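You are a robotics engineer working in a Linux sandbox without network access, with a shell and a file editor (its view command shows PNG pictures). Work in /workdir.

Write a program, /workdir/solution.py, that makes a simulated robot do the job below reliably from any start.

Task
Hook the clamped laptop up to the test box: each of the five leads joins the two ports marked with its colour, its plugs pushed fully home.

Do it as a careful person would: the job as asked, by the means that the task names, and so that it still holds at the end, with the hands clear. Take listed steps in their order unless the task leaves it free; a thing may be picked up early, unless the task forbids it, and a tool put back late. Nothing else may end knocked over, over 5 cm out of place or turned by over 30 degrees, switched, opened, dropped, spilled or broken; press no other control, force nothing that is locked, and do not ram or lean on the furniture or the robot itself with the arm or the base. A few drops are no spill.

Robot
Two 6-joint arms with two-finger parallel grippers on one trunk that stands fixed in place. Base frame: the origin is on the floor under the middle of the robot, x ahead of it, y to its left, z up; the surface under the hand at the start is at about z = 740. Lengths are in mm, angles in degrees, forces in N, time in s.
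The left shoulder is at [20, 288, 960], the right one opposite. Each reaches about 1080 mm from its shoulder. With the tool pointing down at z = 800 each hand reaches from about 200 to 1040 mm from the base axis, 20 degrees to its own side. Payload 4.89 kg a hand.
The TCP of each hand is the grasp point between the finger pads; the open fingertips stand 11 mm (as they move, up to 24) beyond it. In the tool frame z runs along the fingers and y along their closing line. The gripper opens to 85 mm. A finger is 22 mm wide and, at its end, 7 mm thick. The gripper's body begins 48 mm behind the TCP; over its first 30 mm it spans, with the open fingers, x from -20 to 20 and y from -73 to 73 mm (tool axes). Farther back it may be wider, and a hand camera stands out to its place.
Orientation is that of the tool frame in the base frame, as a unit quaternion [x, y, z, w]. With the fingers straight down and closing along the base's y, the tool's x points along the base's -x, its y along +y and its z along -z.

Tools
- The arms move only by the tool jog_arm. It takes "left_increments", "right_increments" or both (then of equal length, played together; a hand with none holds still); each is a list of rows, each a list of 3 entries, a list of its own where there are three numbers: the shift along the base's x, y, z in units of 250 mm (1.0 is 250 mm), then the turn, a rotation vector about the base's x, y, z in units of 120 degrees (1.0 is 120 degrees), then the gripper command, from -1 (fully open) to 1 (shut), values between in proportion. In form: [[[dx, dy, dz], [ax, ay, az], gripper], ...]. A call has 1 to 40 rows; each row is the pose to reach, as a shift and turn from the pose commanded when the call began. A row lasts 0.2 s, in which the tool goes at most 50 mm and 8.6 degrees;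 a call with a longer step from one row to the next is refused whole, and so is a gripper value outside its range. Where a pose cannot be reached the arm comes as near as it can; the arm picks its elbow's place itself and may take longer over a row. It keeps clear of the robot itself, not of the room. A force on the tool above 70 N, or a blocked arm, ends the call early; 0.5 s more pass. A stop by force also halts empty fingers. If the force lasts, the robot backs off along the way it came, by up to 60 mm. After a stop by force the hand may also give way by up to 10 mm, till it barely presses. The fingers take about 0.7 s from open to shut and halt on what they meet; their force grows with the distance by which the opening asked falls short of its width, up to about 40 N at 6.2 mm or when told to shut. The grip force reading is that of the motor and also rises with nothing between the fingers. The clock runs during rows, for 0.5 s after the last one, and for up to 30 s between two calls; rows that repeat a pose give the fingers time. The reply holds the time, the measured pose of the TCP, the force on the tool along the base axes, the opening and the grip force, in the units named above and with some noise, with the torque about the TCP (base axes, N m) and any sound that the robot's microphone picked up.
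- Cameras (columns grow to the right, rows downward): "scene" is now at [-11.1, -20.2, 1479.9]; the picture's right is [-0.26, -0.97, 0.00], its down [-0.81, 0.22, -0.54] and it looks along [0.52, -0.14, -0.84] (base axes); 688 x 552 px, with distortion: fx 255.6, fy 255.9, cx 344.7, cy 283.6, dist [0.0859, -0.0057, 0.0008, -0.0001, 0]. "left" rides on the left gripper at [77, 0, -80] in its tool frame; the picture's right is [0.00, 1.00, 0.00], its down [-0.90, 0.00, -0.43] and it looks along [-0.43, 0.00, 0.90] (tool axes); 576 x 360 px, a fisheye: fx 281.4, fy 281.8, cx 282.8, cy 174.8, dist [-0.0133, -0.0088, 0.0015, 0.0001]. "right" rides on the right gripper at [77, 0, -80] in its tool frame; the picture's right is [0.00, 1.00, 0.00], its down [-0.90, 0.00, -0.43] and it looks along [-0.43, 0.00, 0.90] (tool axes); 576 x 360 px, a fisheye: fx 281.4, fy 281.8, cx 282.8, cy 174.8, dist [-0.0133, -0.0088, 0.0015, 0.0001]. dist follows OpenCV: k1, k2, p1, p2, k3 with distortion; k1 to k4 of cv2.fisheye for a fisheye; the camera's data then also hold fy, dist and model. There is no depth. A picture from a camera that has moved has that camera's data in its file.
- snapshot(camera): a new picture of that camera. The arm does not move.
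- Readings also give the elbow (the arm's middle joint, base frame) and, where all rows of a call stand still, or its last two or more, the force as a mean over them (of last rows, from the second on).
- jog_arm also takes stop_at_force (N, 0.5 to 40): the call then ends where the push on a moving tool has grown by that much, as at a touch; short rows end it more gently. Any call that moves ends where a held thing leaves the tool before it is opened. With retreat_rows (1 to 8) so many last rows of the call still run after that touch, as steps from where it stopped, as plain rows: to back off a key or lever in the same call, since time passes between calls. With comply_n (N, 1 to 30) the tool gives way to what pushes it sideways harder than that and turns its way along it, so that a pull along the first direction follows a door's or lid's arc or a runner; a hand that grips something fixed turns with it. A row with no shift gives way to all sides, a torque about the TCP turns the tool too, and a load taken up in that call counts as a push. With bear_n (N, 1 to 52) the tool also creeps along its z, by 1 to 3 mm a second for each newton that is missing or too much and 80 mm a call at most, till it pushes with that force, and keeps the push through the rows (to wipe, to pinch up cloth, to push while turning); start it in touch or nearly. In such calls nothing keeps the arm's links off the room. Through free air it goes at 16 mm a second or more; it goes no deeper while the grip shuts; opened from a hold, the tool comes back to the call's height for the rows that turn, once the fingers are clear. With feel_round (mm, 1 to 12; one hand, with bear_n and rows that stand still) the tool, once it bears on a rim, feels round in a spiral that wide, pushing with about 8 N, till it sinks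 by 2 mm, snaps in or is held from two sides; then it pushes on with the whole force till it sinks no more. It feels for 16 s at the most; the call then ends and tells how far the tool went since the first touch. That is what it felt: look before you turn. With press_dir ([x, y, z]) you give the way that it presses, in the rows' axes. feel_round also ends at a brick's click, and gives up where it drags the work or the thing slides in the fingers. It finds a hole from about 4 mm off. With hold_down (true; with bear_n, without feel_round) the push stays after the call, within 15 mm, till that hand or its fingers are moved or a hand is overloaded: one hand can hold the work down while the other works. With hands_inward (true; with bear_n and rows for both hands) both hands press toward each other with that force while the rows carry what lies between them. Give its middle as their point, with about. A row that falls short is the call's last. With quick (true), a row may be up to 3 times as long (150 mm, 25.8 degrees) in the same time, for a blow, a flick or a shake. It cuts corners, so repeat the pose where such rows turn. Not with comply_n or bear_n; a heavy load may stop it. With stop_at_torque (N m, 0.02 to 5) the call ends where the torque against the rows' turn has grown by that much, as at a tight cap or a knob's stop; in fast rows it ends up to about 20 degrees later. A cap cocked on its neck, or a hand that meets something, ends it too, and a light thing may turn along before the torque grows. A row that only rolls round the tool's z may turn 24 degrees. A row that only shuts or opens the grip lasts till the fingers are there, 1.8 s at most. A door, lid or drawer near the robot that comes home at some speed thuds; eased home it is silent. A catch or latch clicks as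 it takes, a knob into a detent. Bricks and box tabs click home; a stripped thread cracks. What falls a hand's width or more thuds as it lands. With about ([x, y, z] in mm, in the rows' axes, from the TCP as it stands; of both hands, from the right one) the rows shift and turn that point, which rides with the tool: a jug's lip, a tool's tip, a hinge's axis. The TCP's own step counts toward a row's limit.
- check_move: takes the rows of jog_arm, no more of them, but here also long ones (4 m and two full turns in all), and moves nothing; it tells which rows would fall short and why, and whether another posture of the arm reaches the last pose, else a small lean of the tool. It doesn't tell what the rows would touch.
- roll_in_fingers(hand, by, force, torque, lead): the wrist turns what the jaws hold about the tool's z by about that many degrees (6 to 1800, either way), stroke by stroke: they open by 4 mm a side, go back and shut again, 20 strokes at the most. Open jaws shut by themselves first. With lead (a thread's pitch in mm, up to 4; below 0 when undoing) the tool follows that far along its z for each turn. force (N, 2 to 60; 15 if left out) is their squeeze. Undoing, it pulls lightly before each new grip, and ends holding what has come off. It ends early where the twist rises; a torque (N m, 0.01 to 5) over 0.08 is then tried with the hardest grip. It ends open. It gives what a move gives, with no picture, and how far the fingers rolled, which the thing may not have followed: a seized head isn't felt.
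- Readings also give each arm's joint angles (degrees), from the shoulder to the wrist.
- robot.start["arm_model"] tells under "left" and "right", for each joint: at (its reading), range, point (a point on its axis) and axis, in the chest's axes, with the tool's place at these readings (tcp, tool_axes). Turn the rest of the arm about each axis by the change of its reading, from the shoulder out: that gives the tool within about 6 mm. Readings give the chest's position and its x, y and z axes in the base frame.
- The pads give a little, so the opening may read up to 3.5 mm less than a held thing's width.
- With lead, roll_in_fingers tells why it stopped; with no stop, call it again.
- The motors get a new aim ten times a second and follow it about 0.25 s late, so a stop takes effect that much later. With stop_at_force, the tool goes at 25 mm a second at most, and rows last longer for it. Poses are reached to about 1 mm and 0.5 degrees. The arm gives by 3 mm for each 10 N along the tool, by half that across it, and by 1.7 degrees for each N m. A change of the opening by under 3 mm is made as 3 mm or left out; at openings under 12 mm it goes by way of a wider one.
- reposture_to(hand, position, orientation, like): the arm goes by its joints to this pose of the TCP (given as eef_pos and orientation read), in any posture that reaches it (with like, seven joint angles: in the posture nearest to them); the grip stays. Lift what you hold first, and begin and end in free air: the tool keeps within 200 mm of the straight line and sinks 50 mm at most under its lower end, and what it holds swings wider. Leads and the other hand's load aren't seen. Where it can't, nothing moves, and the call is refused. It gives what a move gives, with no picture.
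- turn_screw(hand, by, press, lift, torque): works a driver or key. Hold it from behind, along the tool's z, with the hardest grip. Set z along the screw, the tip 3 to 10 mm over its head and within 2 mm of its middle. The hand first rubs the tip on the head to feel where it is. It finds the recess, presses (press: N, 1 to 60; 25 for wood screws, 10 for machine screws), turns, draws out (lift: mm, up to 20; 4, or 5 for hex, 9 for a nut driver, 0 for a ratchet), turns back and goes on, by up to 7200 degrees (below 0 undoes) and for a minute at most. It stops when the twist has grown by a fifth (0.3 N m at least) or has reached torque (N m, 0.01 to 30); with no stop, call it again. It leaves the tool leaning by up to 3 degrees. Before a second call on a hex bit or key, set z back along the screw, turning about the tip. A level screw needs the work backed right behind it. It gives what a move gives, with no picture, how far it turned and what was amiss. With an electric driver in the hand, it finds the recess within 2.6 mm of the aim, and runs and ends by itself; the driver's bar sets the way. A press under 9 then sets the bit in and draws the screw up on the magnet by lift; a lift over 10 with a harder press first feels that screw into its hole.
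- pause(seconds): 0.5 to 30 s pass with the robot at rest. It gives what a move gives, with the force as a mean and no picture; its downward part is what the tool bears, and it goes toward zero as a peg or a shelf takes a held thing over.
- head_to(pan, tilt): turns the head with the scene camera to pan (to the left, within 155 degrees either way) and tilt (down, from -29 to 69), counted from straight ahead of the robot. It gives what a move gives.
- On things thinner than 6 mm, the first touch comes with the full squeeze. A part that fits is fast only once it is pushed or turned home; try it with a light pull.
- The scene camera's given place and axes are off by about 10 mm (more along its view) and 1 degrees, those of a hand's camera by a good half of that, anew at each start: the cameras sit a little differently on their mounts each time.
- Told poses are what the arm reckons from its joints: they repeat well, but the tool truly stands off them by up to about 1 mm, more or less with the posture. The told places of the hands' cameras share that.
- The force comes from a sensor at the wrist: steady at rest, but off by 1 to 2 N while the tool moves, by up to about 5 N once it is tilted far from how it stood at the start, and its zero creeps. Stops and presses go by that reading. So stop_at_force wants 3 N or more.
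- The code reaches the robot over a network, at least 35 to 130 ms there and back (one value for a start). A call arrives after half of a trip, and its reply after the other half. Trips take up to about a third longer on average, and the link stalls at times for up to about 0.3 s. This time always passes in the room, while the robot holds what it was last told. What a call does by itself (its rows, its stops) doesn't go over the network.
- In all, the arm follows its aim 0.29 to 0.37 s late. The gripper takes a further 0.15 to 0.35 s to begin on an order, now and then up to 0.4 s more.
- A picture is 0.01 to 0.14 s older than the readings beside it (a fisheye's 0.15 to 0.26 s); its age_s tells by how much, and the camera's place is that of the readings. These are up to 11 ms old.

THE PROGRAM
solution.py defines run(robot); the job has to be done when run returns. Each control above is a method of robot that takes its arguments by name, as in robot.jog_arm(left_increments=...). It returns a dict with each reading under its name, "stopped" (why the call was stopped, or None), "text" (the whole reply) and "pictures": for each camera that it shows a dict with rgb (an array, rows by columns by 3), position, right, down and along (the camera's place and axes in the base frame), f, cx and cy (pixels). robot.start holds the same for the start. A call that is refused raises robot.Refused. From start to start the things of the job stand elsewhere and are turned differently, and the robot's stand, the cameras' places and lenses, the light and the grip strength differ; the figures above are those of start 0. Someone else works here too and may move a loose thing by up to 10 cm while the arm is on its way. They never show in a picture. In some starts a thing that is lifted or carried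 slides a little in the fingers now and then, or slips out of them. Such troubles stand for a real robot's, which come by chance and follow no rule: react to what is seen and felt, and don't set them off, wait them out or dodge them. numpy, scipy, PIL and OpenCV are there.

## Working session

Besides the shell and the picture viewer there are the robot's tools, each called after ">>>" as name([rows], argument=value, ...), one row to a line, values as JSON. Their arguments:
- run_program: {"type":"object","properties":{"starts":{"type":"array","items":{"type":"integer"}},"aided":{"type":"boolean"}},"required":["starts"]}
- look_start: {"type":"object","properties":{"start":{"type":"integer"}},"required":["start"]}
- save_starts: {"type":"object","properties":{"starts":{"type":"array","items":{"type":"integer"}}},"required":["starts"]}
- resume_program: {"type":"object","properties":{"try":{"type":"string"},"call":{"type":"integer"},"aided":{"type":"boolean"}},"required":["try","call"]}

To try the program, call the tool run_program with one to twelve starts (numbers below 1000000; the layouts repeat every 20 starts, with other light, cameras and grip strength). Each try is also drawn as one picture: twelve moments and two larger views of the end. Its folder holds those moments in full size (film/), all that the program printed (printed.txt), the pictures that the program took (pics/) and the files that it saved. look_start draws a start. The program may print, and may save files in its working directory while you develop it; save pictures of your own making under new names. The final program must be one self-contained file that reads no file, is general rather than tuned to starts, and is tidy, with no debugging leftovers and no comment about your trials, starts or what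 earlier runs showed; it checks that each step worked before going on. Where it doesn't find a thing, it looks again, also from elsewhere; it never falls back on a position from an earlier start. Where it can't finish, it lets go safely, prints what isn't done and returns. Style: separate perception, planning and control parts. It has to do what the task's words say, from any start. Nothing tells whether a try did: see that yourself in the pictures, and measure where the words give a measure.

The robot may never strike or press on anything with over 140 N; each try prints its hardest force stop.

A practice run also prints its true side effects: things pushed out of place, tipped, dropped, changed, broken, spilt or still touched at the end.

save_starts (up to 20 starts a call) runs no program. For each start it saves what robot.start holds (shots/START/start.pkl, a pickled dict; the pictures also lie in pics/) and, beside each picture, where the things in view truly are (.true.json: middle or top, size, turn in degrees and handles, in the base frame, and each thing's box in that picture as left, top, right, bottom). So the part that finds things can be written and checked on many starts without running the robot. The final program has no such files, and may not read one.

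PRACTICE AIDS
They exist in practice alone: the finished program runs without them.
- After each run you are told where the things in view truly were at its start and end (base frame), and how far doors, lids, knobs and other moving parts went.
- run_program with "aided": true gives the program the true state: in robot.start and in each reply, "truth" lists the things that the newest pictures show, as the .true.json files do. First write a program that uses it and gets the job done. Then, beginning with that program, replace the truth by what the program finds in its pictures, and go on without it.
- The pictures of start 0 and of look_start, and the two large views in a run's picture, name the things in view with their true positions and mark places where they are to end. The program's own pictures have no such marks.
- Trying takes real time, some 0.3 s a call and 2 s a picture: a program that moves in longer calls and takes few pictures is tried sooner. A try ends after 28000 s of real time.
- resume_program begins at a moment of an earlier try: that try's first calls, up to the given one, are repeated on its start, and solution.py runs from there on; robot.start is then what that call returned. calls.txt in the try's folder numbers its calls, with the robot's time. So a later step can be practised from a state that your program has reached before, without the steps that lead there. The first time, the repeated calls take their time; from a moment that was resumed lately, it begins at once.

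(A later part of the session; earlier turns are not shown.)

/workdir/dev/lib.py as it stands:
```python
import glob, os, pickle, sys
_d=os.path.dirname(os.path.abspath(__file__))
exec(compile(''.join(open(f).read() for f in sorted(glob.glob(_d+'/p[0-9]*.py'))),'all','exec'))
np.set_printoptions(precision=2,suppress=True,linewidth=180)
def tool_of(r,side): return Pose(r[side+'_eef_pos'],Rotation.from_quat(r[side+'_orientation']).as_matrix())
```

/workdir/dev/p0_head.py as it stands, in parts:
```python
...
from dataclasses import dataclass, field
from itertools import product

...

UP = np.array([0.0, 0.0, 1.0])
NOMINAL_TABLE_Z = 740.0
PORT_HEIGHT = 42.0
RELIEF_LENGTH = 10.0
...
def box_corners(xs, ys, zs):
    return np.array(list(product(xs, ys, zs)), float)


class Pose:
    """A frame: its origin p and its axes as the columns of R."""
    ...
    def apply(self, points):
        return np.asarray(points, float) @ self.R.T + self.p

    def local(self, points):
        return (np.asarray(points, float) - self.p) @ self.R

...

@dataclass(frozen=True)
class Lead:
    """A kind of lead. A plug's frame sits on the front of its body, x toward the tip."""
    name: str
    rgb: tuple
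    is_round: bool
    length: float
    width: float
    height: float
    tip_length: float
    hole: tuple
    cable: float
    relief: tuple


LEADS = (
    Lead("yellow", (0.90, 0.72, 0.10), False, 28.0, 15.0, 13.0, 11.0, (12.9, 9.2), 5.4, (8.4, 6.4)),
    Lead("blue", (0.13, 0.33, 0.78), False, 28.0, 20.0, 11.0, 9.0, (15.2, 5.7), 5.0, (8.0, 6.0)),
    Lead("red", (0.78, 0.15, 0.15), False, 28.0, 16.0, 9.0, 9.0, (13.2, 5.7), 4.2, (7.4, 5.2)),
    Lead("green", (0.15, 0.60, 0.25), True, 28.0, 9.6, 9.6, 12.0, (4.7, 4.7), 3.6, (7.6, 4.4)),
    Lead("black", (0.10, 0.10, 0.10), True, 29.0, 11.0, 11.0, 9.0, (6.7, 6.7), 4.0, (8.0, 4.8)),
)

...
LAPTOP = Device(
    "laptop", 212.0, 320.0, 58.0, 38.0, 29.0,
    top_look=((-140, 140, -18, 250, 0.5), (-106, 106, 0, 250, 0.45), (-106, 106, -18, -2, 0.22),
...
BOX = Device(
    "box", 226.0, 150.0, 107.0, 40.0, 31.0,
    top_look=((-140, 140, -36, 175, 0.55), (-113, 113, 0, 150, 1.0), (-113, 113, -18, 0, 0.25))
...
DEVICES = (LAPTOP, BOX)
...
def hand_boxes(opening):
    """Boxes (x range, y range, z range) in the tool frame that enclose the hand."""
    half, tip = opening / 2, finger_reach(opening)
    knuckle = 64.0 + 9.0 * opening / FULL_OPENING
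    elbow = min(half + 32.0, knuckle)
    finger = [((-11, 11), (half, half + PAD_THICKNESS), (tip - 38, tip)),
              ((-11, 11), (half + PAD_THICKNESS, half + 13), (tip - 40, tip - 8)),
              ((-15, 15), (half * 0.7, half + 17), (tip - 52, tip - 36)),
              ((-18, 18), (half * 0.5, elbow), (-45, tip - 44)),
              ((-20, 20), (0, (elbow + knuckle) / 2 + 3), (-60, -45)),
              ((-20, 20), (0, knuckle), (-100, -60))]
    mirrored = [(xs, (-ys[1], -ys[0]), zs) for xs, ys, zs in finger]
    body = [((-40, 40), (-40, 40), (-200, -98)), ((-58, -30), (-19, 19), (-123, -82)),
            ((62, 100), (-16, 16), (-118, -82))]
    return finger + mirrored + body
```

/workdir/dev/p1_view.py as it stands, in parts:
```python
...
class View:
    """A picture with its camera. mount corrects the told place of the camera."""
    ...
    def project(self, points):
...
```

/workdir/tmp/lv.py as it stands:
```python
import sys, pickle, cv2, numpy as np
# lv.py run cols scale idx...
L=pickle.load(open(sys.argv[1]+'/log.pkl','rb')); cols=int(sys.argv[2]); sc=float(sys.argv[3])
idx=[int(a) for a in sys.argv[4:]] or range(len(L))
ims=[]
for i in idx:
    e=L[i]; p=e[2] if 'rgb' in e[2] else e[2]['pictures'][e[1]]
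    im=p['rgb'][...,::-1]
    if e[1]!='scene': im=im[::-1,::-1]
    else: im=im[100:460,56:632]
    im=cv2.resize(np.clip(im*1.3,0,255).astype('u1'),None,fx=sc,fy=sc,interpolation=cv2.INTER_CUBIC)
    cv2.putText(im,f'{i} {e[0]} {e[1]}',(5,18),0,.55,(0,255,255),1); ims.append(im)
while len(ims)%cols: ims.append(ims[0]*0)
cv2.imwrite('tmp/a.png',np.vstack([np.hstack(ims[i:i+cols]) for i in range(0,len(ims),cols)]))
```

```bash
cd /workdir; python tmp/lv.py runs/005_start0 3 0.9; cp tmp/a.png tmp/b.png; python tmp/lv.py runs/006_start0 3 0.9; cat runs/005_start0/printed.txt | cut -c1-250; cat runs/006_start0/printed.txt | cut -c1-250;  cat runs/007_start0/printed.txt | cut -c1-250
```

```text
low cmd [ 288.3 -101.3  772. ] pos [288.4, -101.5, 772.2] rot [ 0.  -0.1  0.1] F [ 0.2 -1.5  0.2] M [0.26, 0.03, -0.02] op 32.3 0.0 []
stopped stopped in row 5 (left hand): the force on the tool changed by as much as was asked; the commanded pose now lies on the row's line, as far along as the tool got
touch cmd [ 288.5 -101.6  765.4] pos [288.5, -101.6, 765.4] rot [0. 0. 0.] F [ 0.  -1.8  1.5] M [0.26, 0.03, 0.0] op 32.3 0.3 ["stopped in row 5 (left hand): the force on the tool changed by as much as was asked; the commanded pose now lies on the ro
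up cmd [ 288.5 -101.6  766.9] pos [288.2, -101.3, 766.3] rot [ 0.  -0.1  0.1] F [-0.1 -1.6  0.6] M [0.21, 0.01, 0.01] op 32.3 0.0 []
shut cmd [ 288.5 -101.6  766.9] pos [288.2, -101.3, 766.3] rot [ 0.  -0.1  0.1] F [-0.1 -1.5  0.5] M [0.21, -0.01, -0.01] op 16.0 39.9 []
lift cmd [ 288.5 -101.6  826.9] pos [288.2, -101.1, 826.3] rot [ 0.  -0.1  0.1] F [ 0.1 -1.1 -0.5] M [0.16, 0.08, -0.06] op 16.0 39.8 []
mid cmd [420.  38. 830.] pos [419.7, 37.8, 829.6] rot [ 0.2  0.2 -0.1] F [-2.2  0.6 -0. ] M [-0.09, -0.3, -0.06] op 16.0 39.7 []
pre cmd [505.  38. 803.] pos [505.0, 38.4, 803.0] rot [-0.2  0.1 -0. ] F [-2.1  0.4  0. ] M [-0.07, -0.31, -0.02] op 16.0 39.8 []
pre cmd [515.   37.7 803.3] pos [514.2, 38.1, 803.0] rot [ 0.2 -0.1  0. ] F [-2.5  0.7 -0.1] M [-0.12, -0.39, -0.06] op 16.0 39.7 []
stopped stopped in row 7 (left hand): the force on the tool changed by as much as was asked; the commanded pose now lies on the row's line, as far along as the tool got
0 0 cmd [521.8  37.9 803.2] pos [521.8, 37.9, 803.2] rot [ 0.1 -0.   0. ] F [-1.6  0.6 -0.1] M [-0.11, -0.35, -0.06] op 16.0 39.4 []
0 0.7 cmd [525.   37.7 804. ] pos [523.6, 37.6, 803.8] rot [-0.1  0.3 -0. ] F [-5.3  0.8 -2.2] M [-0.05, -0.23, -0.01] op 16.0 38.9 []
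0 1.4 cmd [525.   37.7 804.7] pos [523.6, 37.5, 804.1] rot [-0.1  0.3 -0. ] F [-4.7  1.  -2.1] M [-0.03, -0.2, 0.0] op 16.0 40.0 []
0 2.1 cmd [525.   37.7 805.4] pos [523.5, 37.3, 805.3] rot [-0.1  0.2 -0. ] F [-4.8  1.   0.2] M [-0.12, -0.24, -0.03] op 16.0 40.1 []
0 2.8 cmd [525.   37.7 806.1] pos [524.0, 37.6, 805.4] rot [-0.1  0.2  0.1] F [-5.4  1.  -0.1] M [0.02, -0.23, 0.01] op 16.0 40.0 []
stopped stopped in row 8 (left hand): the force on the tool changed by as much as was asked; the commanded pose now lies on the row's line, as far along as the tool got
0 -0.7 cmd [521.6  37.4 802.5] pos [521.6, 37.3, 802.5] rot [0. 0. 0.] F [-2.6  0.1 -0. ] M [-0.04, -0.26, -0.02] op 16.0 40.1 []
stopped stopped in row 8 (left hand): the force on the tool changed by as much as was asked; the commanded pose now lies on the row's line, as far along as the tool got
0 -1.4 cmd [521.7  37.6 802.3] pos [521.7, 37.6, 802.3] rot [0. 0. 0.] F [-2.4  0.4  0.1] M [0.02, -0.25, 0.0] op 16.0 39.9 []
stopped stopped in row 8 (left hand): the force on the tool changed by as much as was asked; the commanded pose now lies on the row's line, as far along as the tool got
0 -2.1 cmd [521.7  37.5 800.8] pos [521.7, 37.5, 800.8] rot [-0.1  0.1 -0. ] F [-2.7  0.3 -0.1] M [-0.07, -0.24, -0.03] op 16.0 39.3 []
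stopped stopped in row 8 (left hand): the force on the tool changed by as much as was asked; the commanded pose now lies on the row's line, as far along as the tool got
0 -2.8 cmd [521.8  38.1 800.9] pos [521.8, 38.1, 800.9] rot [0. 0. 0.] F [-2.8  0.8 -0.6] M [-0.09, -0.36, -0.02] op 16.0 39.7 []
stopped stopped in row 8 (left hand): the force on the tool changed by as much as was asked; the commanded pose now lies on the row's line, as far along as the tool got
0.7 0 cmd [521.7  38.3 802.5] pos [521.7, 38.3, 802.5] rot [0. 0. 0.] F [-3.   0.4 -0.2] M [-0.07, -0.31, -0.03] op 16.0 39.8 []
stopped stopped in row 8 (left hand): the force on the tool changed by as much as was asked; the commanded pose now lies on the row's line, as far along as the tool got
1.4 0 cmd [522.   38.8 803.4] pos [521.9, 38.8, 803.4] rot [0. 0. 0.] F [-2.4 -0.1 -0.2] M [-0.06, -0.34, -0.04] op 16.0 39.7 []
stopped stopped in row 8 (left hand): the force on the tool changed by as much as was asked; the commanded pose now lies on the row's line, as far along as the tool got
2.1 0 cmd [521.5  39.8 803.6] pos [521.5, 39.8, 803.6] rot [0. 0. 0.] F [-2.4  0.5 -0.2] M [-0.11, -0.29, -0.04] op 16.0 39.7 []
stopped stopped in row 8 (left hand): the force on the tool changed by as much as was asked; the commanded pose now lies on the row's line, as far along as the tool got
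-0.7 0 cmd [522.3  36.9 803.8] pos [522.3, 36.9, 803.8] rot [0. 0. 0.] F [-1.2  0.   0.4] M [-0.03, -0.36, -0.01] op 16.0 40.1 []
stopped stopped in row 7 (left hand): the force on the tool changed by as much as was asked; the commanded pose now lies on the row's line, as far along as the tool got
-1.4 0 cmd [522.3  36.9 802.8] pos [522.1, 36.9, 802.8] rot [0.1 0.1 0. ] F [-1.2  0.3 -0.1] M [-0.04, -0.28, -0.02] op 16.0 39.8 []
stopped stopped in row 8 (left hand): the force on the tool changed by as much as was asked; the commanded pose now lies on the row's line, as far along as the tool got
-2.1 0 cmd [521.5  35.1 803.3] pos [521.5, 35.1, 803.3] rot [0. 0. 0.] F [-2.3  0.6 -0.1] M [-0.1, -0.26, -0.03] op 16.0 40.3 []
in cmd [519.   37.7 803.3] pos [519.1, 37.9, 803.2] rot [-0.3 -0.   0.2] F [-1.6  0.3 -0.5] M [-0.05, -0.25, -0.03] op 16.0 39.9 []
in cmd [520.   37.7 803.3] pos [520.0, 37.8, 803.3] rot [-0.3 -0.   0.2] F [-1.9  0.2 -0.3] M [-0.07, -0.24, -0.02] op 16.0 40.2 []
in cmd [521.   37.7 803.3] pos [521.3, 38.4, 802.8] rot [-0.3 -0.   0.2] F [-2.1  0.4 -1. ] M [-0.05, -0.27, -0.03] op 16.0 39.7 []
in cmd [522.   37.7 803.3] pos [521.9, 38.3, 803.0] rot [-0.3  0.1  0.2] F [-3.1  0.7 -2.5] M [-0.09, -0.16, -0.03] op 16.0 39.5 []
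in cmd [523.   37.7 803.3] pos [522.8, 38.0, 802.7] rot [-0.3 -0.   0.3] F [-4.1  0.6 -1.1] M [-0.07, -0.21, -0.02] op 16.0 40.2 []
in cmd [524.   37.7 803.3] pos [523.1, 37.9, 802.8] rot [-0.3  0.2  0.2] F [-4.8  0.6 -2.4] M [-0.06, -0.2, -0.01] op 16.0 40.2 []
in cmd [525.   37.7 803.3] pos [523.9, 37.8, 802.7] rot [-0.3  0.1  0.3] F [-6.2  0.9 -0.4] M [-0.08, -0.22, -0.01] op 16.0 40.5 []
in cmd [526.   37.7 803.3] pos [524.1, 37.9, 802.9] rot [-0.4  0.4  0.2] F [-8.7 -1.  -1.8] M [-0.05, -0.13, -0.03] op 16.0 40.2 []
in cmd [527.   37.7 803.3] pos [525.1, 37.9, 803.1] rot [-0.4  0.3  0.2] F [-9.2 -0.3 -0.1] M [-0.05, -0.14, -0.04] op 16.0 39.8 []
in cmd [528.   37.7 803.3] pos [525.8, 37.8, 803.0] rot [-0.3  0.3  0.2] F [-10.8   0.4   0.3] M [-0.08, -0.1, -0.05] op 16.0 39.8 []
in cmd [529.   37.7 803.3] pos [526.2, 37.8, 803.0] rot [-0.3  0.4  0.2] F [-11.5   0.6   0.3] M [-0.12, -0.1, -0.06] op 16.0 39.7 []
in cmd [530.   37.7 803.3] pos [527.6, 37.6, 803.0] rot [-0.3  0.4  0.2] F [-11.7   1.2   0.3] M [-0.16, -0.14, -0.06] op 16.0 39.8 []
in cmd [531.   37.7 803.3] pos [527.7, 37.6, 803.1] rot [-0.3  0.4  0.2] F [-13.    1.    0.5] M [-0.08, -0.09, -0.03] op 16.0 39.3 []
in cmd [532.   37.7 803.3] pos [529.8, 37.4, 803.4] rot [-0.3  0.4  0.2] F [-11.1   0.6  -0. ] M [-0.09, -0.09, -0.04] op 16.0 40.1 ['heard: snap']
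in cmd [533.   37.7 803.3] pos [529.9, 37.4, 803.5] rot [-0.3  0.4  0.2] F [-12.8   0.7   0.3] M [-0.05, -0.03, -0.02] op 16.0 39.7 []
in cmd [534.   37.7 803.3] pos [530.5, 37.7, 803.2] rot [-0.4  0.7  0.1] F [-14.6  -0.3   0.5] M [-0.09, -0.01, -0.08] op 16.0 39.8 []
in cmd [535.   37.7 803.3] pos [530.6, 37.7, 803.2] rot [-0.4  0.8  0.1] F [-16.2  -0.5   0.6] M [-0.1, 0.1, -0.06] op 16.0 39.8 []
in cmd [536.   37.7 803.3] pos [530.6, 37.7, 803.3] rot [-0.2  0.9  0.1] F [-18.7   0.4   1.3] M [-0.09, 0.1, -0.07] op 16.0 40.3 []
in cmd [537.   37.7 803.3] pos [530.7, 37.7, 803.4] rot [-0.2  1.  -0. ] F [-21.2   1.2   2. ] M [-0.06, 0.1, -0.04] op 16.0 39.4 []
in cmd [538.   37.7 803.3] pos [530.8, 37.6, 803.4] rot [-0.2  1.2  0.1] F [-23.7   2.    2.7] M [-0.07, 0.22, -0.05] op 16.0 39.9 []
in cmd [539.   37.7 803.3] pos [530.9, 37.7, 803.5] rot [-0.2  1.4 -0. ] F [-26.8   0.6   3. ] M [-0.1, 0.29, -0.05] op 16.0 40.2 []
in cmd [540.   37.7 803.3] pos [531.0, 37.7, 803.6] rot [-0.2  1.5  0.1] F [-29.6   1.4   3.5] M [-0.03, 0.37, -0.01] op 16.0 39.3 []
in cmd [541.   37.7 803.3] pos [531.0, 37.6, 803.7] rot [-0.1  1.7  0.1] F [-32.4   2.3   4.1] M [-0.07, 0.4, -0.01] op 16.0 39.8 []
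back cmd [531.   37.7 803.3] pos [530.4, 37.7, 803.1] rot [-0.4  0.4  0.1] F [-8.3 -1.1 -1.2] M [-0.07, -0.07, -0.08] op 16.0 39.8 []
open cmd [531.   37.7 803.3] pos [530.5, 37.7, 803.1] rot [-0.5  0.5  0. ] F [-2.5  0.4  0. ] M [-0.04, -0.29, -0.01] op 25.5 0.0 []
pre cmd [515.   37.7 803.3] pos [514.2, 38.1, 803.0] rot [ 0.2 -0.1  0. ] F [-2.5  0.7 -0.1] M [-0.12, -0.39, -0.06] op 16.0 39.7 []
0 1 [519.   37.8 804. ] [524.4  37.6 803.6] [-7.7 -0.2 -2.2] [-0.12, -0.15, -0.07]
0 0 [518.9  37.9 803.6] [524.   37.8 803.4] [-6.9 -0.1  0.6] [-0.07, -0.19, -0.04]
0 -0.7 [518.6  37.3 802.4] [524.   37.8 802.8] [-7.6 -0.8  0.5] [-0.09, -0.24, -0.06]
0 -1.4 [519.   37.9 801.9] [524.2  37.6 802.3] [-7.3 -0.1  3. ] [-0.06, -0.3, -0.04]
0 -2.1 [518.7  37.8 801.3] [523.9  37.5 801.7] [-8.2 -0.3  3.3] [-0.11, -0.33, -0.09]
0 -2.8 [518.4  37.7 800.9] [524.   37.6 801.5] [-7.  -0.1  3.7] [-0.14, -0.28, -0.09]
0 2 [518.3  37.3 805.8] [521.6  37.5 805.4] [-14.1   0.9   1.8] [-0.06, -0.1, 0.04]
0 3 [518.7  37.4 806.1] [521.6  37.5 806. ] [-14.4   1.4   1.9] [-0.11, -0.04, -0.05]
0 4 [518.4  37.3 807.1] [521.7  37.5 807. ] [-13.9   1.2   2.1] [-0.03, -0.13, -0.03]
0 5 [518.3  37.1 807.9] [521.6  37.4 807.9] [-14.1   0.4   2. ] [-0.05, -0.14, 0.04]
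0.7 1 [518.8  38.6 804.1] [521.7  38.4 804.3] [-14.8   1.    2. ] [-0.02, -0.12, 0.04]
1.4 1 [518.5  39.  803.9] [521.5  39.1 804.2] [-14.1   1.    1.9] [-0.04, -0.04, 0.05]
2.1 1 [518.2  39.7 804.2] [521.5  40.  804. ] [-13.9   1.1   1.7] [-0.05, -0.05, 0.04]
2.8 1 [518.4  40.7 803.8] [521.7  40.5 803.9] [-14.5   1.4   1.9] [-0.1, -0.1, 0.02]
-0.7 1 [517.9  36.6 804.2] [524.5  37.2 803.1] [-7.9  1.6 -2. ] [-0.04, -0.14, 0.0]
-1.4 1 [518.6  36.5 804. ] [524.   36.9 803.6] [-8.4  3.6 -1. ] [-0.02, -0.1, 0.05]
-2.1 1 [518.6  35.8 804.3] [521.9  35.6 804.4] [-14.4   1.5   1.8] [-0.04, -0.05, -0.05]
-2.8 1 [519.   34.9 804.4] [521.7  34.9 804.7] [-14.2   1.9   1.9] [-0.06, -0.02, -0.05]
-3.5 1 [518.2  34.3 804.3] [521.9  33.8 804.5] [-14.4   1.9   2. ] [-0.05, -0.05, -0.03]
```

View /workdir/tmp/b.png

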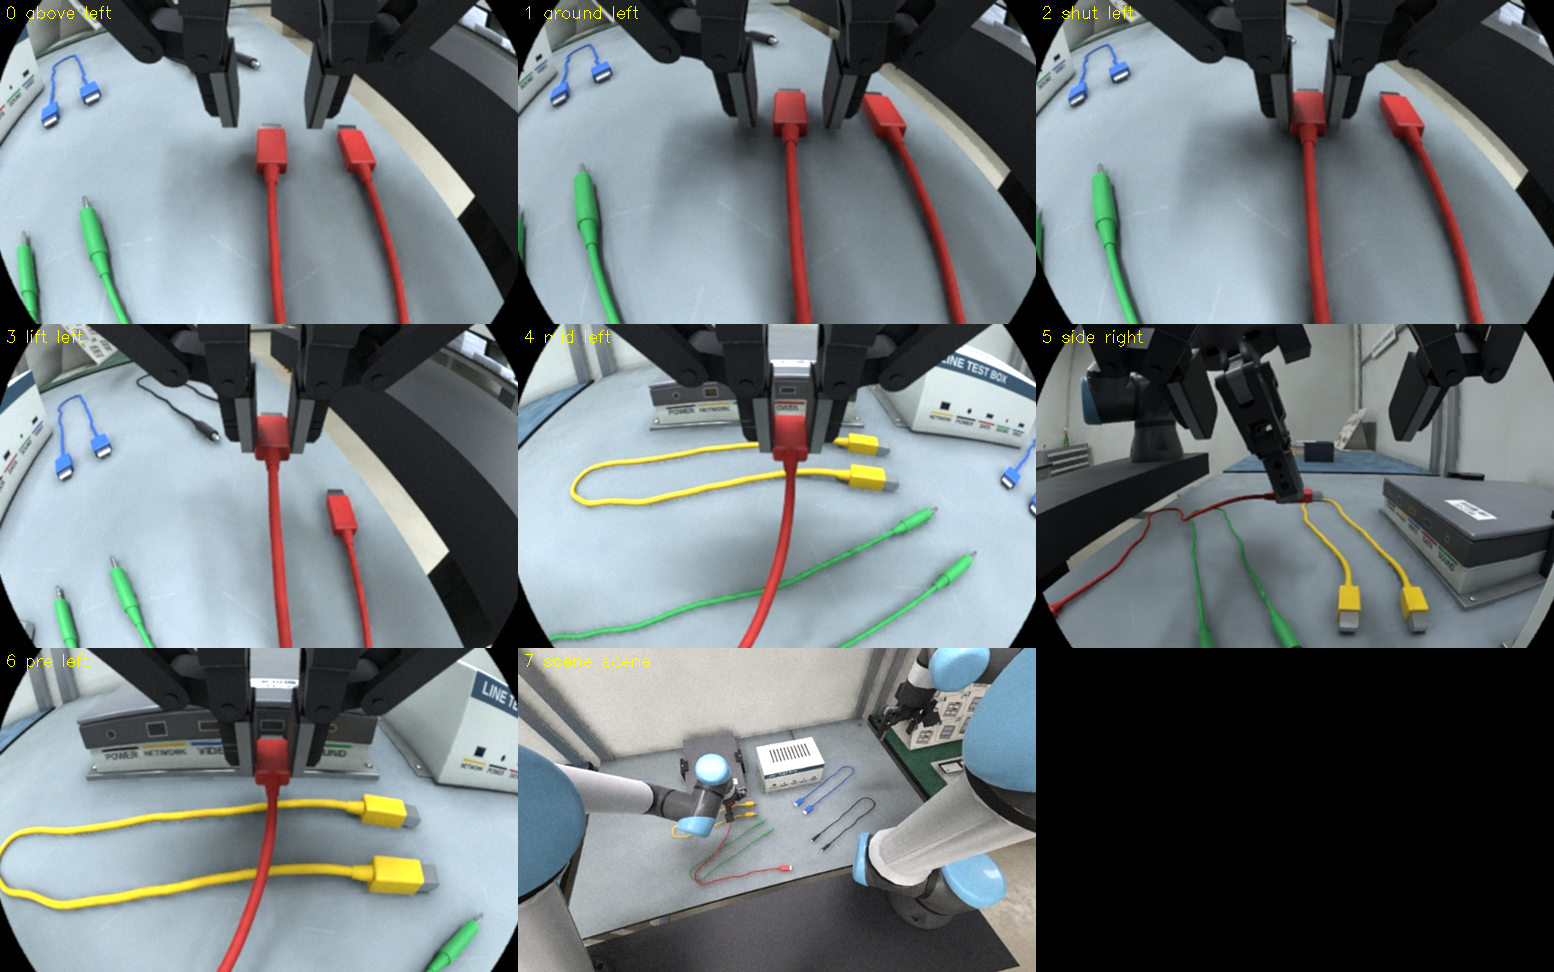

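View /workdir/tmp/a.png

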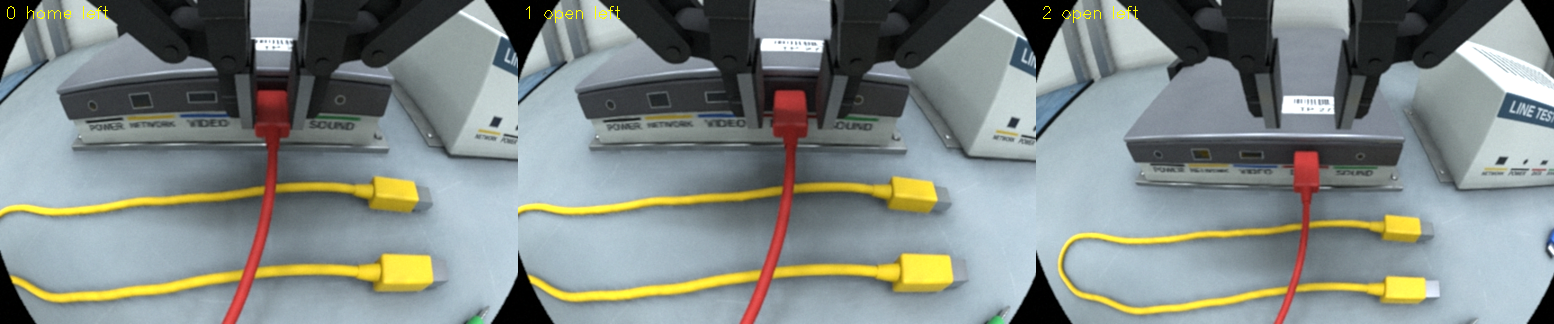

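```bash
cd /workdir; python tmp/lv.py runs/008_start0 2 1.3 19 20 21 4 5 6
```

```text
(no output)
```

View /workdir/tmp/a.png

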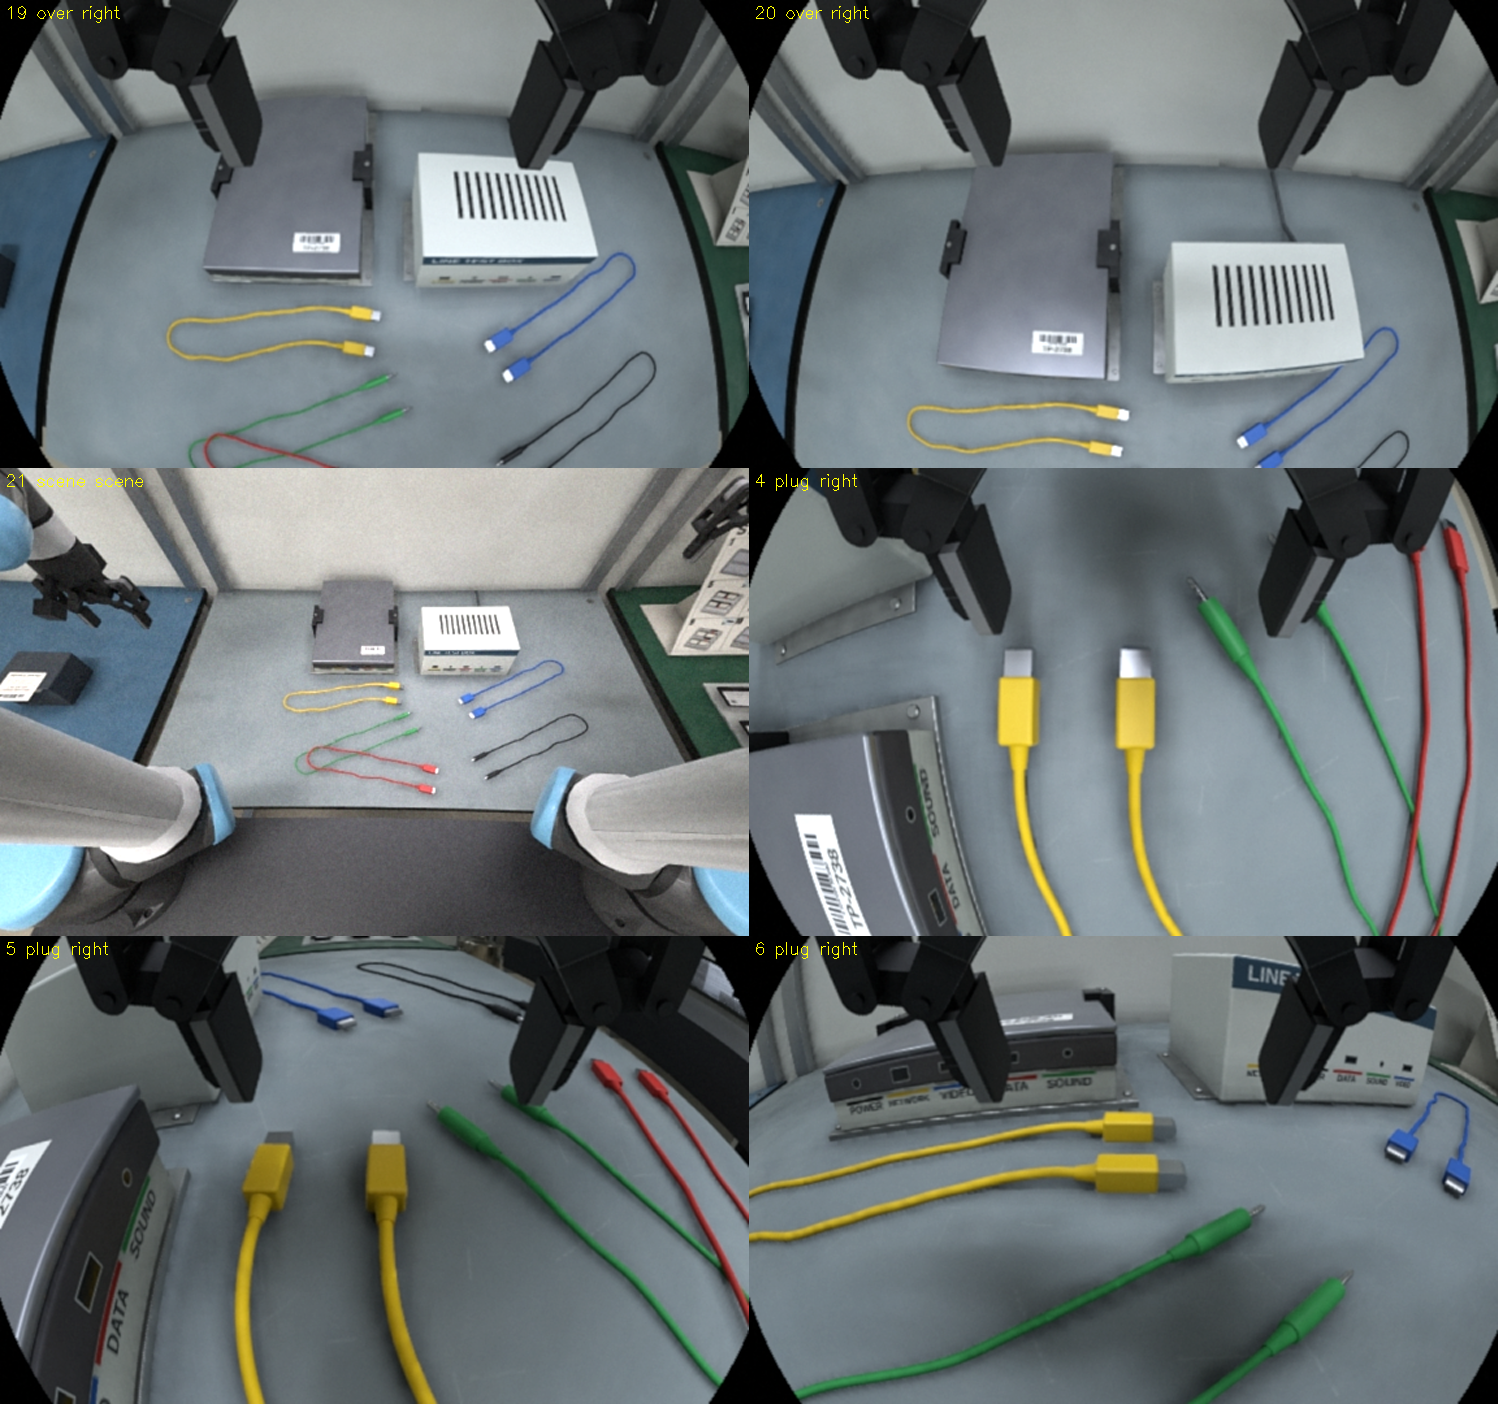

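```bash
cd /workdir; cat runs/008_start0/printed.txt | cut -c1-600 | head -20; cat runs/004_start0/calls.txt | head -20; ls runs/004_start0; python - <<'E'
import pickle,numpy as np
L=pickle.load(open('runs/004_start0/log.pkl','rb'))
from scipy.spatial.transform import Rotation as R
for t,s,p,r in L:
    print(t,s,r[s+'_eef_pos'],(R.from_quat(r[s+'_orientation'])*R.from_matrix(np.diag([-1,1,-1]))).as_euler('ZYX',degrees=True).round(),r[s+'_joint angles'])
print({k:v for k,v in L[0][3].items()})
E
```

```text
{'stopped': None, 'text': 'left hand would fall short: row 1, 2 (row 1: the arm would meet the other arm; short by 23.0 mm and 0.0 degrees; no clear posture reaches the last pose from here)', 'left hand would fall short': 'row 1, 2 (row 1: the arm would meet the other arm; short by 23.0 mm and 0.0 degrees; no clear posture reaches the last pose from here)', 'truth': [{'name': 'black power lead', 'centre': [367.0, -383.0, 743.0], 'corners': [[285.0, -272.0, 745.0], [402.0, -495.0, 742.0], [436.0, -474.0, 742.0], [329.0, -250.0, 745.0]], 'top_z': 746.0}, {'name': 'black power plug', 'centre': [3
{'stopped': None, 'text': 'every row is in reach', 'every row is in reach': '', 'truth': [{'name': 'black power lead', 'centre': [367.0, -383.0, 743.0], 'corners': [[285.0, -272.0, 745.0], [402.0, -495.0, 742.0], [436.0, -474.0, 742.0], [329.0, -250.0, 745.0]], 'top_z': 746.0}, {'name': 'black power plug', 'centre': [318.0, -230.0, 745.0], 'size': [11.0, 11.0, 50.0], 'yaw': 26.0, 'tilt': 90, 'foot_top_z': [740.0, 751.0]}, {'name': 'black power plug', 'centre': [275.0, -251.0, 745.0], 'size': [11.0, 11.0, 50.0], 'yaw': 26.0, 'tilt': 90, 'foot_top_z': [740.0, 751.0]}, {'name': 'yellow network le
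{'stopped': None, 'text': 'left hand would fall short: row 2 (row 2: joint 6 at its end (1 is at the shoulder); short by 2.0 mm and 18.0 degrees; another posture of the arm reaches the last pose)', 'left hand would fall short': 'row 2 (row 2: joint 6 at its end (1 is at the shoulder); short by 2.0 mm and 18.0 degrees; another posture of the arm reaches the last pose)', 'truth': [{'name': 'black power lead', 'centre': [367.0, -383.0, 743.0], 'corners': [[285.0, -272.0, 745.0], [402.0, -495.0, 742.0], [436.0, -474.0, 742.0], [329.0, -250.0, 745.0]], 'top_z': 746.0}, {'name': 'black power plug', 
(array([430.1,  60.1, 899.7]), array([[-0.00141042,  0.99999001, -0.00424126],
       [ 0.999998  ,  0.00141642,  0.00141042],
       [ 0.00141642, -0.00423926, -0.99999001]]))
(array([430.1,  60.1, 899.7]), array([[-0.00141042,  0.99999001, -0.00424126],
       [ 0.999998  ,  0.00141642,  0.00141042],
       [ 0.00141642, -0.00423926, -0.99999001]]))
(array([430.1,  60.1, 899.7]), array([[-0.00141042,  0.99999001, -0.00424126],
       [ 0.999998  ,  0.00141642,  0.00141042],
       [ 0.00141642, -0.00423926, -0.99999001]]))
1 2.4 s jog_arm
2 4.9 s jog_arm
3 4.9 s snapshot
4 7.2 s jog_arm
5 7.2 s snapshot
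6 10.5 s jog_arm
7 10.5 s snapshot
8 13.0 s jog_arm
9 13.0 s snapshot
10 15.3 s jog_arm
11 15.3 s snapshot
12 17.6 s jog_arm
13 17.7 s snapshot
14 20.1 s jog_arm
15 20.2 s snapshot
16 22.0 s jog_arm
17 22.1 s snapshot
18 24.1 s jog_arm
19 24.2 s snapshot
20 26.7 s jog_arm
calls.txt
film
film.png
log.pkl
pics
printed.txt
solution.py
laptop left [497.8, 64.7, 890.7] [  0. -20.  -0.] [29.5, 15.7, 0.0, 119.9, 153.0, 99.5, 28.2]
laptop left [514.8, 31.9, 883.8] [ 35. -20.   0.] [35.0, 23.2, 0.0, 106.7, 136.8, 108.7, 68.9]
laptop left [515.5, 97.8, 883.5] [-35. -20.   0.] [19.0, 14.0, 0.0, 124.7, 158.1, 84.8, -15.1]
laptop left [463.4, 64.8, 861.3] [  0. -40.  -0.] [37.0, 23.6, 0.0, 132.6, 190.2, 112.6, 30.0]
laptop left [529.4, 64.8, 903.3] [-0. -5.  0.] [24.9, 18.7, 0.0, 106.6, 129.9, 92.2, 24.7]
laptop left [513.8, 30.0, 860.0] [  0. -25.  20.] [39.7, 28.3, 0.0, 106.8, 140.7, 120.9, 42.7]
laptop left [514.2, 98.8, 859.3] [ -0. -25. -20.] [15.5, 18.7, 0.0, 133.1, 180.9, 77.1, 14.4]
laptop left [535.0, 64.9, 845.6] [  0. -25.  -0.] [28.6, 24.6, 0.0, 119.9, 166.9, 101.8, 26.4]
laptop left [497.0, 53.2, 854.3] [ 25. -35. -10.] [36.6, 25.5, 0.0, 124.5, 177.5, 114.4, 52.3]
laptop left [496.6, 76.3, 854.4] [-25. -35.  10.] [30.1, 23.7, 0.0, 131.5, 189.4, 103.2, 4.4]
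laptop_near left [522.4, -14.7, 799.6] [  0. -20.   0.] [35.5, 33.4, 0.0, 110.2, 159.9, 101.6, 34.0]
laptop_near left [522.2, 24.5, 799.8] [  0. -20.   0.] [32.1, 31.0, 0.0, 115.3, 163.2, 100.6, 30.7]
laptop_near left [522.7, 65.2, 800.1] [  0. -20.   0.] [28.2, 28.8, 0.0, 120.0, 166.3, 99.4, 26.9]
laptop_near left [522.0, 104.7, 800.6] [  0. -20.  -0.] [24.0, 26.7, 0.0, 124.5, 169.5, 98.0, 22.8]
laptop_near left [522.8, 144.9, 800.2] [  0. -20.  -0.] [19.3, 24.9, 0.0, 128.4, 172.2, 96.5, 18.3]
box left [492.1, -250.0, 890.2] [  0. -20.  -0.] [52.3, 43.7, 0.0, 72.2, 128.4, 105.7, 50.6]
box left [509.5, -282.6, 883.0] [ 35. -20.  -0.] [53.8, 55.4, 0.0, 48.2, 103.9, 109.9, 88.8]
box left [509.3, -217.4, 883.2] [-35. -20.  -0.] [46.1, 38.8, 0.0, 84.4, 143.1, 93.7, 10.5]
box left [456.9, -250.4, 861.5] [  0. -40.   0.] [59.4, 45.8, 0.0, 83.5, 152.6, 123.6, 52.3]
box left [523.0, -249.9, 902.8] [ 0. -5. -0.] [47.0, 47.7, 0.0, 58.3, 109.6, 93.8, 47.0]
box left [508.4, -284.7, 860.2] [  0. -25.  20.] [57.0, 61.0, 0.0, 42.5, 98.7, 121.2, 62.8]
box left [507.7, -215.5, 859.6] [  0. -25. -20.] [45.8, 40.1, 0.0, 93.8, 165.5, 92.9, 40.8]
box left [528.8, -250.7, 845.8] [ -0. -25.   0.] [51.3, 48.9, 0.0, 72.1, 137.4, 109.3, 48.2]
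box left [490.6, -261.4, 854.1] [ 25. -35. -10.] [57.5, 49.6, 0.0, 73.7, 140.2, 122.6, 74.5]
box left [490.9, -238.8, 854.1] [-25. -35.  10.] [54.6, 45.1, 0.0, 85.4, 157.0, 115.3, 26.9]
box_near left [516.0, -329.5, 799.9] [  0. -20.  -0.] [54.3, 60.8, 0.0, 53.5, 126.4, 106.2, 52.7]
box_near left [516.2, -290.3, 799.8] [  0. -20.  -0.] [52.7, 55.9, 0.0, 63.6, 132.1, 105.8, 51.0]
box_near left [516.6, -250.2, 799.8] [  0. -20.  -0.] [50.8, 51.6, 0.0, 72.6, 137.2, 105.4, 49.1]
box_near left [516.1, -209.8, 800.2] [  0. -20.  -0.] [48.8, 47.7, 0.0, 80.6, 141.9, 104.9, 47.1]
box_near left [516.2, -169.6, 799.9] [  0. -20.  -0.] [46.6, 44.2, 0.0, 87.8, 146.2, 104.4, 44.9]
fingers left [450.0, -250.1, 900.1] [  0. -20.  -0.] [54.9, 40.6, 0.0, 76.2, 128.7, 106.3, 53.3]
fingers left [450.1, -250.1, 900.1] [  0. -20.  -0.] [54.9, 40.6, 0.0, 76.2, 128.7, 106.3, 53.3]
fingers left [450.1, -250.1, 900.1] [  0. -20.  -0.] [54.9, 40.6, 0.0, 76.2, 128.7, 106.3, 53.3]
fingers left [450.1, -250.1, 900.1] [  0. -20.  -0.] [54.9, 40.6, 0.0, 76.2, 128.7, 106.3, 53.3]
fingers left [450.1, -250.1, 900.1] [  0. -20.  -0.] [54.9, 40.6, 0.0, 76.2, 128.7, 106.3, 53.3]
fingers left [450.1, -250.1, 900.1] [  0. -20.  -0.] [54.9, 40.6, 0.0, 76.2, 128.7, 106.3, 53.3]
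laptop right [496.9, 65.0, 890.1] [ -0. -20.  -0.] [41.0, 26.2, 0.0, 103.4, 144.8, 103.0, 39.5]
laptop right [515.6, 31.8, 883.2] [ 35. -20.  -0.] [32.4, 23.4, 0.0, 110.8, 154.3, 89.1, -2.5]
laptop right [514.5, 97.0, 883.3] [-35. -20.  -0.] [44.3, 34.2, 0.0, 87.7, 125.7, 109.7, 78.9]
laptop right [462.5, 64.7, 861.6] [  0. -40.   0.] [48.7, 31.2, 0.0, 114.8, 175.0, 118.7, 41.1]
laptop right [529.0, 64.5, 903.2] [ 0. -5.  0.] [35.5, 29.0, 0.0, 90.6, 123.6, 92.9, 35.5]
laptop right [513.1, 30.2, 859.6] [ -0. -25.  20.] [30.8, 26.7, 0.0, 119.5, 177.4, 85.0, 27.9]
laptop right [513.3, 99.6, 859.8] [ -0. -25. -20.] [48.2, 38.9, 0.0, 86.2, 125.6, 121.4, 52.8]
laptop right [534.4, 65.2, 845.9] [ -0. -25.  -0.] [40.0, 33.2, 0.0, 103.3, 156.3, 106.0, 37.5]
laptop right [496.0, 53.3, 853.7] [ 25. -35. -10.] [42.7, 31.3, 0.0, 115.0, 177.3, 109.9, 15.7]
laptop right [496.3, 76.0, 853.9] [-25. -35.  10.] [47.2, 33.8, 0.0, 106.7, 163.4, 118.8, 63.0]
laptop_near right [522.0, -15.1, 800.3] [ -0. -20.   0.] [32.8, 31.5, 0.0, 114.2, 162.7, 100.5, 31.2]
laptop_near right [522.0, 24.8, 800.1] [ -0. -20.   0.] [36.3, 33.9, 0.0, 109.1, 159.4, 101.5, 34.6]
laptop_near right [521.4, 64.8, 799.6] [ -0. -20.   0.] [39.4, 36.6, 0.0, 103.7, 155.9, 102.4, 37.6]
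laptop_near right [521.7, 104.7, 799.3] [ -0. -20.   0.] [42.2, 39.4, 0.0, 97.7, 152.3, 103.1, 40.4]
laptop_near right [521.6, 145.0, 799.7] [ -0. -20.   0.] [44.7, 42.5, 0.0, 91.3, 148.3, 103.8, 42.9]
box right [491.5, -250.1, 889.9] [ -0. -20.   0.] [5.7, 2.5, 0.0, 137.6, 160.0, 91.8, 5.4]
box right [509.0, -283.0, 883.4] [ 35. -20.  -0.] [-6.7, 2.6, 0.0, 137.3, 155.0, 77.0, -40.0]
box right [508.9, -217.4, 883.1] [-35. -20.  -0.] [16.2, 10.1, 0.0, 127.5, 150.4, 105.4, 49.5]
box right [456.7, -250.2, 861.6] [ -0. -40.   0.] [8.0, 15.8, 0.0, 153.9, 209.4, 95.0, 6.2]
box right [523.2, -250.3, 903.2] [-0. -5.  0.] [4.4, 6.7, 0.0, 122.3, 133.9, 90.2, 4.4]
box right [507.7, -284.5, 859.9] [ -0. -25.  20.] [-13.6, 7.6, 0.0, 145.2, 172.5, 64.9, -13.4]
box right [508.0, -215.8, 859.6] [ -0. -25. -20.] [22.0, 16.8, 0.0, 130.0, 162.5, 117.6, 22.7]
box right [528.2, -249.7, 846.1] [  0. -25.  -0.] [5.6, 14.8, 0.0, 137.7, 177.5, 92.3, 5.0]
box right [490.2, -261.2, 854.1] [ 25. -35. -10.] [1.1, 15.2, 0.0, 150.2, 201.4, 86.1, -19.3]
box right [490.3, -238.4, 854.1] [-25. -35.  10.] [12.6, 17.2, 0.0, 145.4, 197.3, 102.1, 30.5]
box_near right [516.0, -330.0, 800.5] [ -0. -20.   0.] [-7.0, 18.5, 0.0, 142.1, 180.6, 87.4, -6.4]
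box_near right [515.4, -289.8, 800.0] [ -0. -20.   0.] [-0.7, 19.5, 0.0, 140.4, 180.0, 89.6, -0.5]
box_near right [515.8, -250.0, 799.9] [ -0. -20.   0.] [5.3, 20.6, 0.0, 138.0, 178.7, 91.7, 5.2]
box_near right [516.1, -210.1, 799.4] [ -0. -20.   0.] [11.0, 22.1, 0.0, 135.1, 177.0, 93.6, 10.5]
box_near right [515.4, -170.1, 799.6] [ -0. -20.   0.] [16.4, 23.5, 0.0, 131.8, 174.8, 95.4, 15.6]
fingers right [449.5, -250.3, 899.7] [ -0. -20.   0.] [6.4, -4.5, 0.0, 142.3, 157.7, 92.0, 6.0]
fingers right [449.5, -250.3, 899.8] [ -0. -20.   0.] [6.4, -4.5, 0.0, 142.3, 157.7, 92.0, 6.0]
fingers right [449.5, -250.3, 899.8] [ -0. -20.   0.] [6.4, -4.5, 0.0, 142.3, 157.7, 92.0, 6.0]
fingers right [449.5, -250.3, 899.8] [ -0. -20.   0.] [6.4, -4.5, 0.0, 142.3, 157.7, 92.0, 6.0]
fingers right [449.5, -250.3, 899.8] [ -0. -20.   0.] [6.4, -4.5, 0.0, 142.3, 157.7, 92.0, 6.0]
fingers right [449.5, -250.3, 899.8] [ -0. -20.   0.] [6.4, -4.5, 0.0, 142.3, 157.7, 92.0, 6.0]
{'stopped': None, 'time_s': 4.9, 'left_eef_pos': [497.8, 64.7, 890.7], 'left_orientation': [-0.002, 0.985, -0.001, 0.171], 'left_force': [-2.0, 0.3, 0.2], 'left_mean force': [-1.91, 0.46, 0.26], 'left_moment': [-0.05, -0.24, -0.01], 'left_opening': 85.1, 'left_gripper_force': 0.1, 'left_joint angles': [29.5, 15.7, 0.0, 119.9, 153.0, 99.5, 28.2], 'left_elbow': [157.0, 357.2, 1369.0], 'right_eef_pos': [479.7, -500.2, 999.9], 'right_orientation': [-0.001, 1.0, 0.0, 0.0], 'right_force': [0.6, 0.1, -0.4], 'right_mean force': [0.61, -0.01, -0.46], 'right_moment': [-0.01, 0.07, 0.02], 'right_opening': 85.1, 'right_gripper_force': 0.1, 'right_joint angles': [-29.1, -8.3, 0.0, 119.0, 110.7, 90.0, -29.2], 'right_elbow': [10.2, -384.1, 1380.8], "left joints allow a turn about the tool's z of": [200.0, -140.0], 'chest position': [-0.0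, 0.0, 960.2], 'chest axes': [[1.0, 0.0, 0.0], [0.0, 1.0, 0.0], [0.0, 0.0, 1.0]], 'head pan, tilt': [-15.1, 57.4]}
```

```bash
cd /workdir; python - <<'E'
import re
s=open('dev/p0_head.py').read()
a=s.index('LEADS = ('); b=s.index(')\n\n\n@dataclass(frozen=True)\nclass Device')
s=s[:a]+'''LEADS = (
    Lead("yellow", (0.90, 0.72, 0.10), False, 27.6, 15.0, 12.4, 13.0, (12.9, 9.2), 5.4, (8.7, 6.0)),
    Lead("blue", (0.13, 0.33, 0.78), False, 29.8, 20.0, 10.5, 9.0, (15.2, 5.7), 5.0, (8.5, 5.9)),
    Lead("red", (0.78, 0.15, 0.15), False, 29.6, 16.0, 8.5, 9.0, (13.2, 5.7), 4.2, (7.8, 5.2)),
    Lead("green", (0.15, 0.60, 0.25), True, 28.0, 9.4, 9.4, 14.0, (4.7, 4.7), 3.6, (7.8, 4.3)),
    Lead("black", (0.10, 0.10, 0.10), True, 29.8, 10.9, 10.9, 9.5, (6.7, 6.7), 4.0, (8.1, 5.1)),
'''+s[b:]
s=s.replace('''UP = np.array([0.0, 0.0, 1.0])
''','''UP = np.array([0.0, 0.0, 1.0])
FINGERS_DOWN = np.diag([-1.0, 1.0, -1.0])
''')
s=s.replace('''    return finger + mirrored + body
''','''    return finger + mirrored + body


@lru_cache(maxsize=None)
def hand_points(opening):
    """Points along the edges of the hand's boxes, in the tool frame."""
    points = []
    for ranges in hand_boxes(opening):
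        for axis, (low, high) in enumerate(ranges):
            steps = list(ranges)
            steps[axis] = np.linspace(low, high, 2 + int((high - low) / 12))
            points.append(box_corners(*steps))
    return np.vstack(points)


@dataclass
class Block:
    """An obstacle: a box given by its ranges along a frame's axes."""
    frame: Pose
    ranges: tuple

    @property
    def corners(self):
        return self.frame.apply(box_corners(*self.ranges))

    def distance(self, points):
        """Of each point from the box; below zero inside it."""
        low, high = np.array(self.ranges, float).T
        beyond = np.abs(self.frame.local(points) - (low + high) / 2) - (high - low) / 2
        return np.linalg.norm(np.maximum(beyond, 0), axis=-1) + np.minimum(beyond.max(-1), 0)


def device_blocks(device, frame):
    """The device's case, its foot plate and the clamps or screws at its sides."""
    half, floor = device.width / 2, -PORT_HEIGHT
    return [Block(frame, ((0, device.depth), (-half, half), (floor, floor + device.height))),
            Block(frame, ((-device.plate_front, device.depth), (-half - 15, half + 15), (floor, floor + 5))),
            Block(frame, ((120, device.depth), (-half - 20, half + 20), (floor, floor + 75)))]


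def seated_block(lead, port):
    """A plug in its port, with the stiff first stretch of its cable."""
    half = np.array([lead.width, lead.height]) / 2
    return Block(port, ((-lead.length - 25, 0), (-half[0], half[0]), (-half[1] - 2, half[1])))
''')
s=s.replace('from itertools import product','from functools import lru_cache\nfrom itertools import product')
s=s.replace('''    height: float
    pitch: float''','''    height: float
    plate_front: float
    pitch: float''').replace('"laptop", 212.0, 320.0, 58.0, 38.0','"laptop", 212.0, 320.0, 58.0, 6.0, 38.0').replace('"box", 226.0, 150.0, 107.0, 40.0','"box", 226.0, 150.0, 107.0, 0.0, 40.0')
open('dev/p0_head.py','w').write(s)
E
cat > tmp/t4.py <<'E'
import sys,time; sys.path.insert(0,'dev')
from lib import *
cal=pickle.load(open('tmp/cal0.pkl','rb')); print(cal['right'])
L=pickle.load(open('runs/008_start0/log.pkl','rb'))
def mk(e): return View(e[2],cal[e[1]][0],tool_of(e[3],e[1]),e[3][e[1]+'_opening'])
fr=[Pose([554.2,75.9,782]),Pose([554.2,-219.1,782])]
ims=[]
for i in (4,5,6,19):
    v=mk(L[i]); im=cv2.resize(np.clip(v.rgb[...,::-1]*130,0,255).astype('u1'),None,fx=1.6,fy=1.6,interpolation=cv2.INTER_CUBIC)
    for D,f in zip(DEVICES,fr):
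        for b in device_blocks(D,f):
            c=b.corners
            for a in range(8):
                for k in (1,2,4):
                    if not a&k:
                        p=(v.project(np.linspace(c[a],c[a|k],30))+.5)*1.6-.5
                        cv2.polylines(im,[p.round().astype('i4')],False,(255,0,255),1)
    ims.append(im[::-1,::-1])
cv2.imwrite('tmp/a.png',np.vstack([np.hstack(ims[:2]),np.hstack(ims[2:])]))
E
python tmp/t4.py
```

```text
(array([ 1.49, -2.12,  1.73, -0.73, -0.18, -0.3 ]), {'box': array([[ 554.31, -139.23,  782.16],
       [ 554.34, -179.18,  782.04],
       [ 554.54, -219.16,  782.02],
       [ 554.28, -259.08,  782.11],
       [ 554.21, -299.01,  782.08]]), 'laptop': array([[554.  , 151.78, 781.95],
       [554.05, 113.82, 781.9 ],
       [554.06,  75.8 , 781.85],
       [554.08,  37.8 , 781.74],
       [554.1 ,  -0.27, 781.79]])})
```

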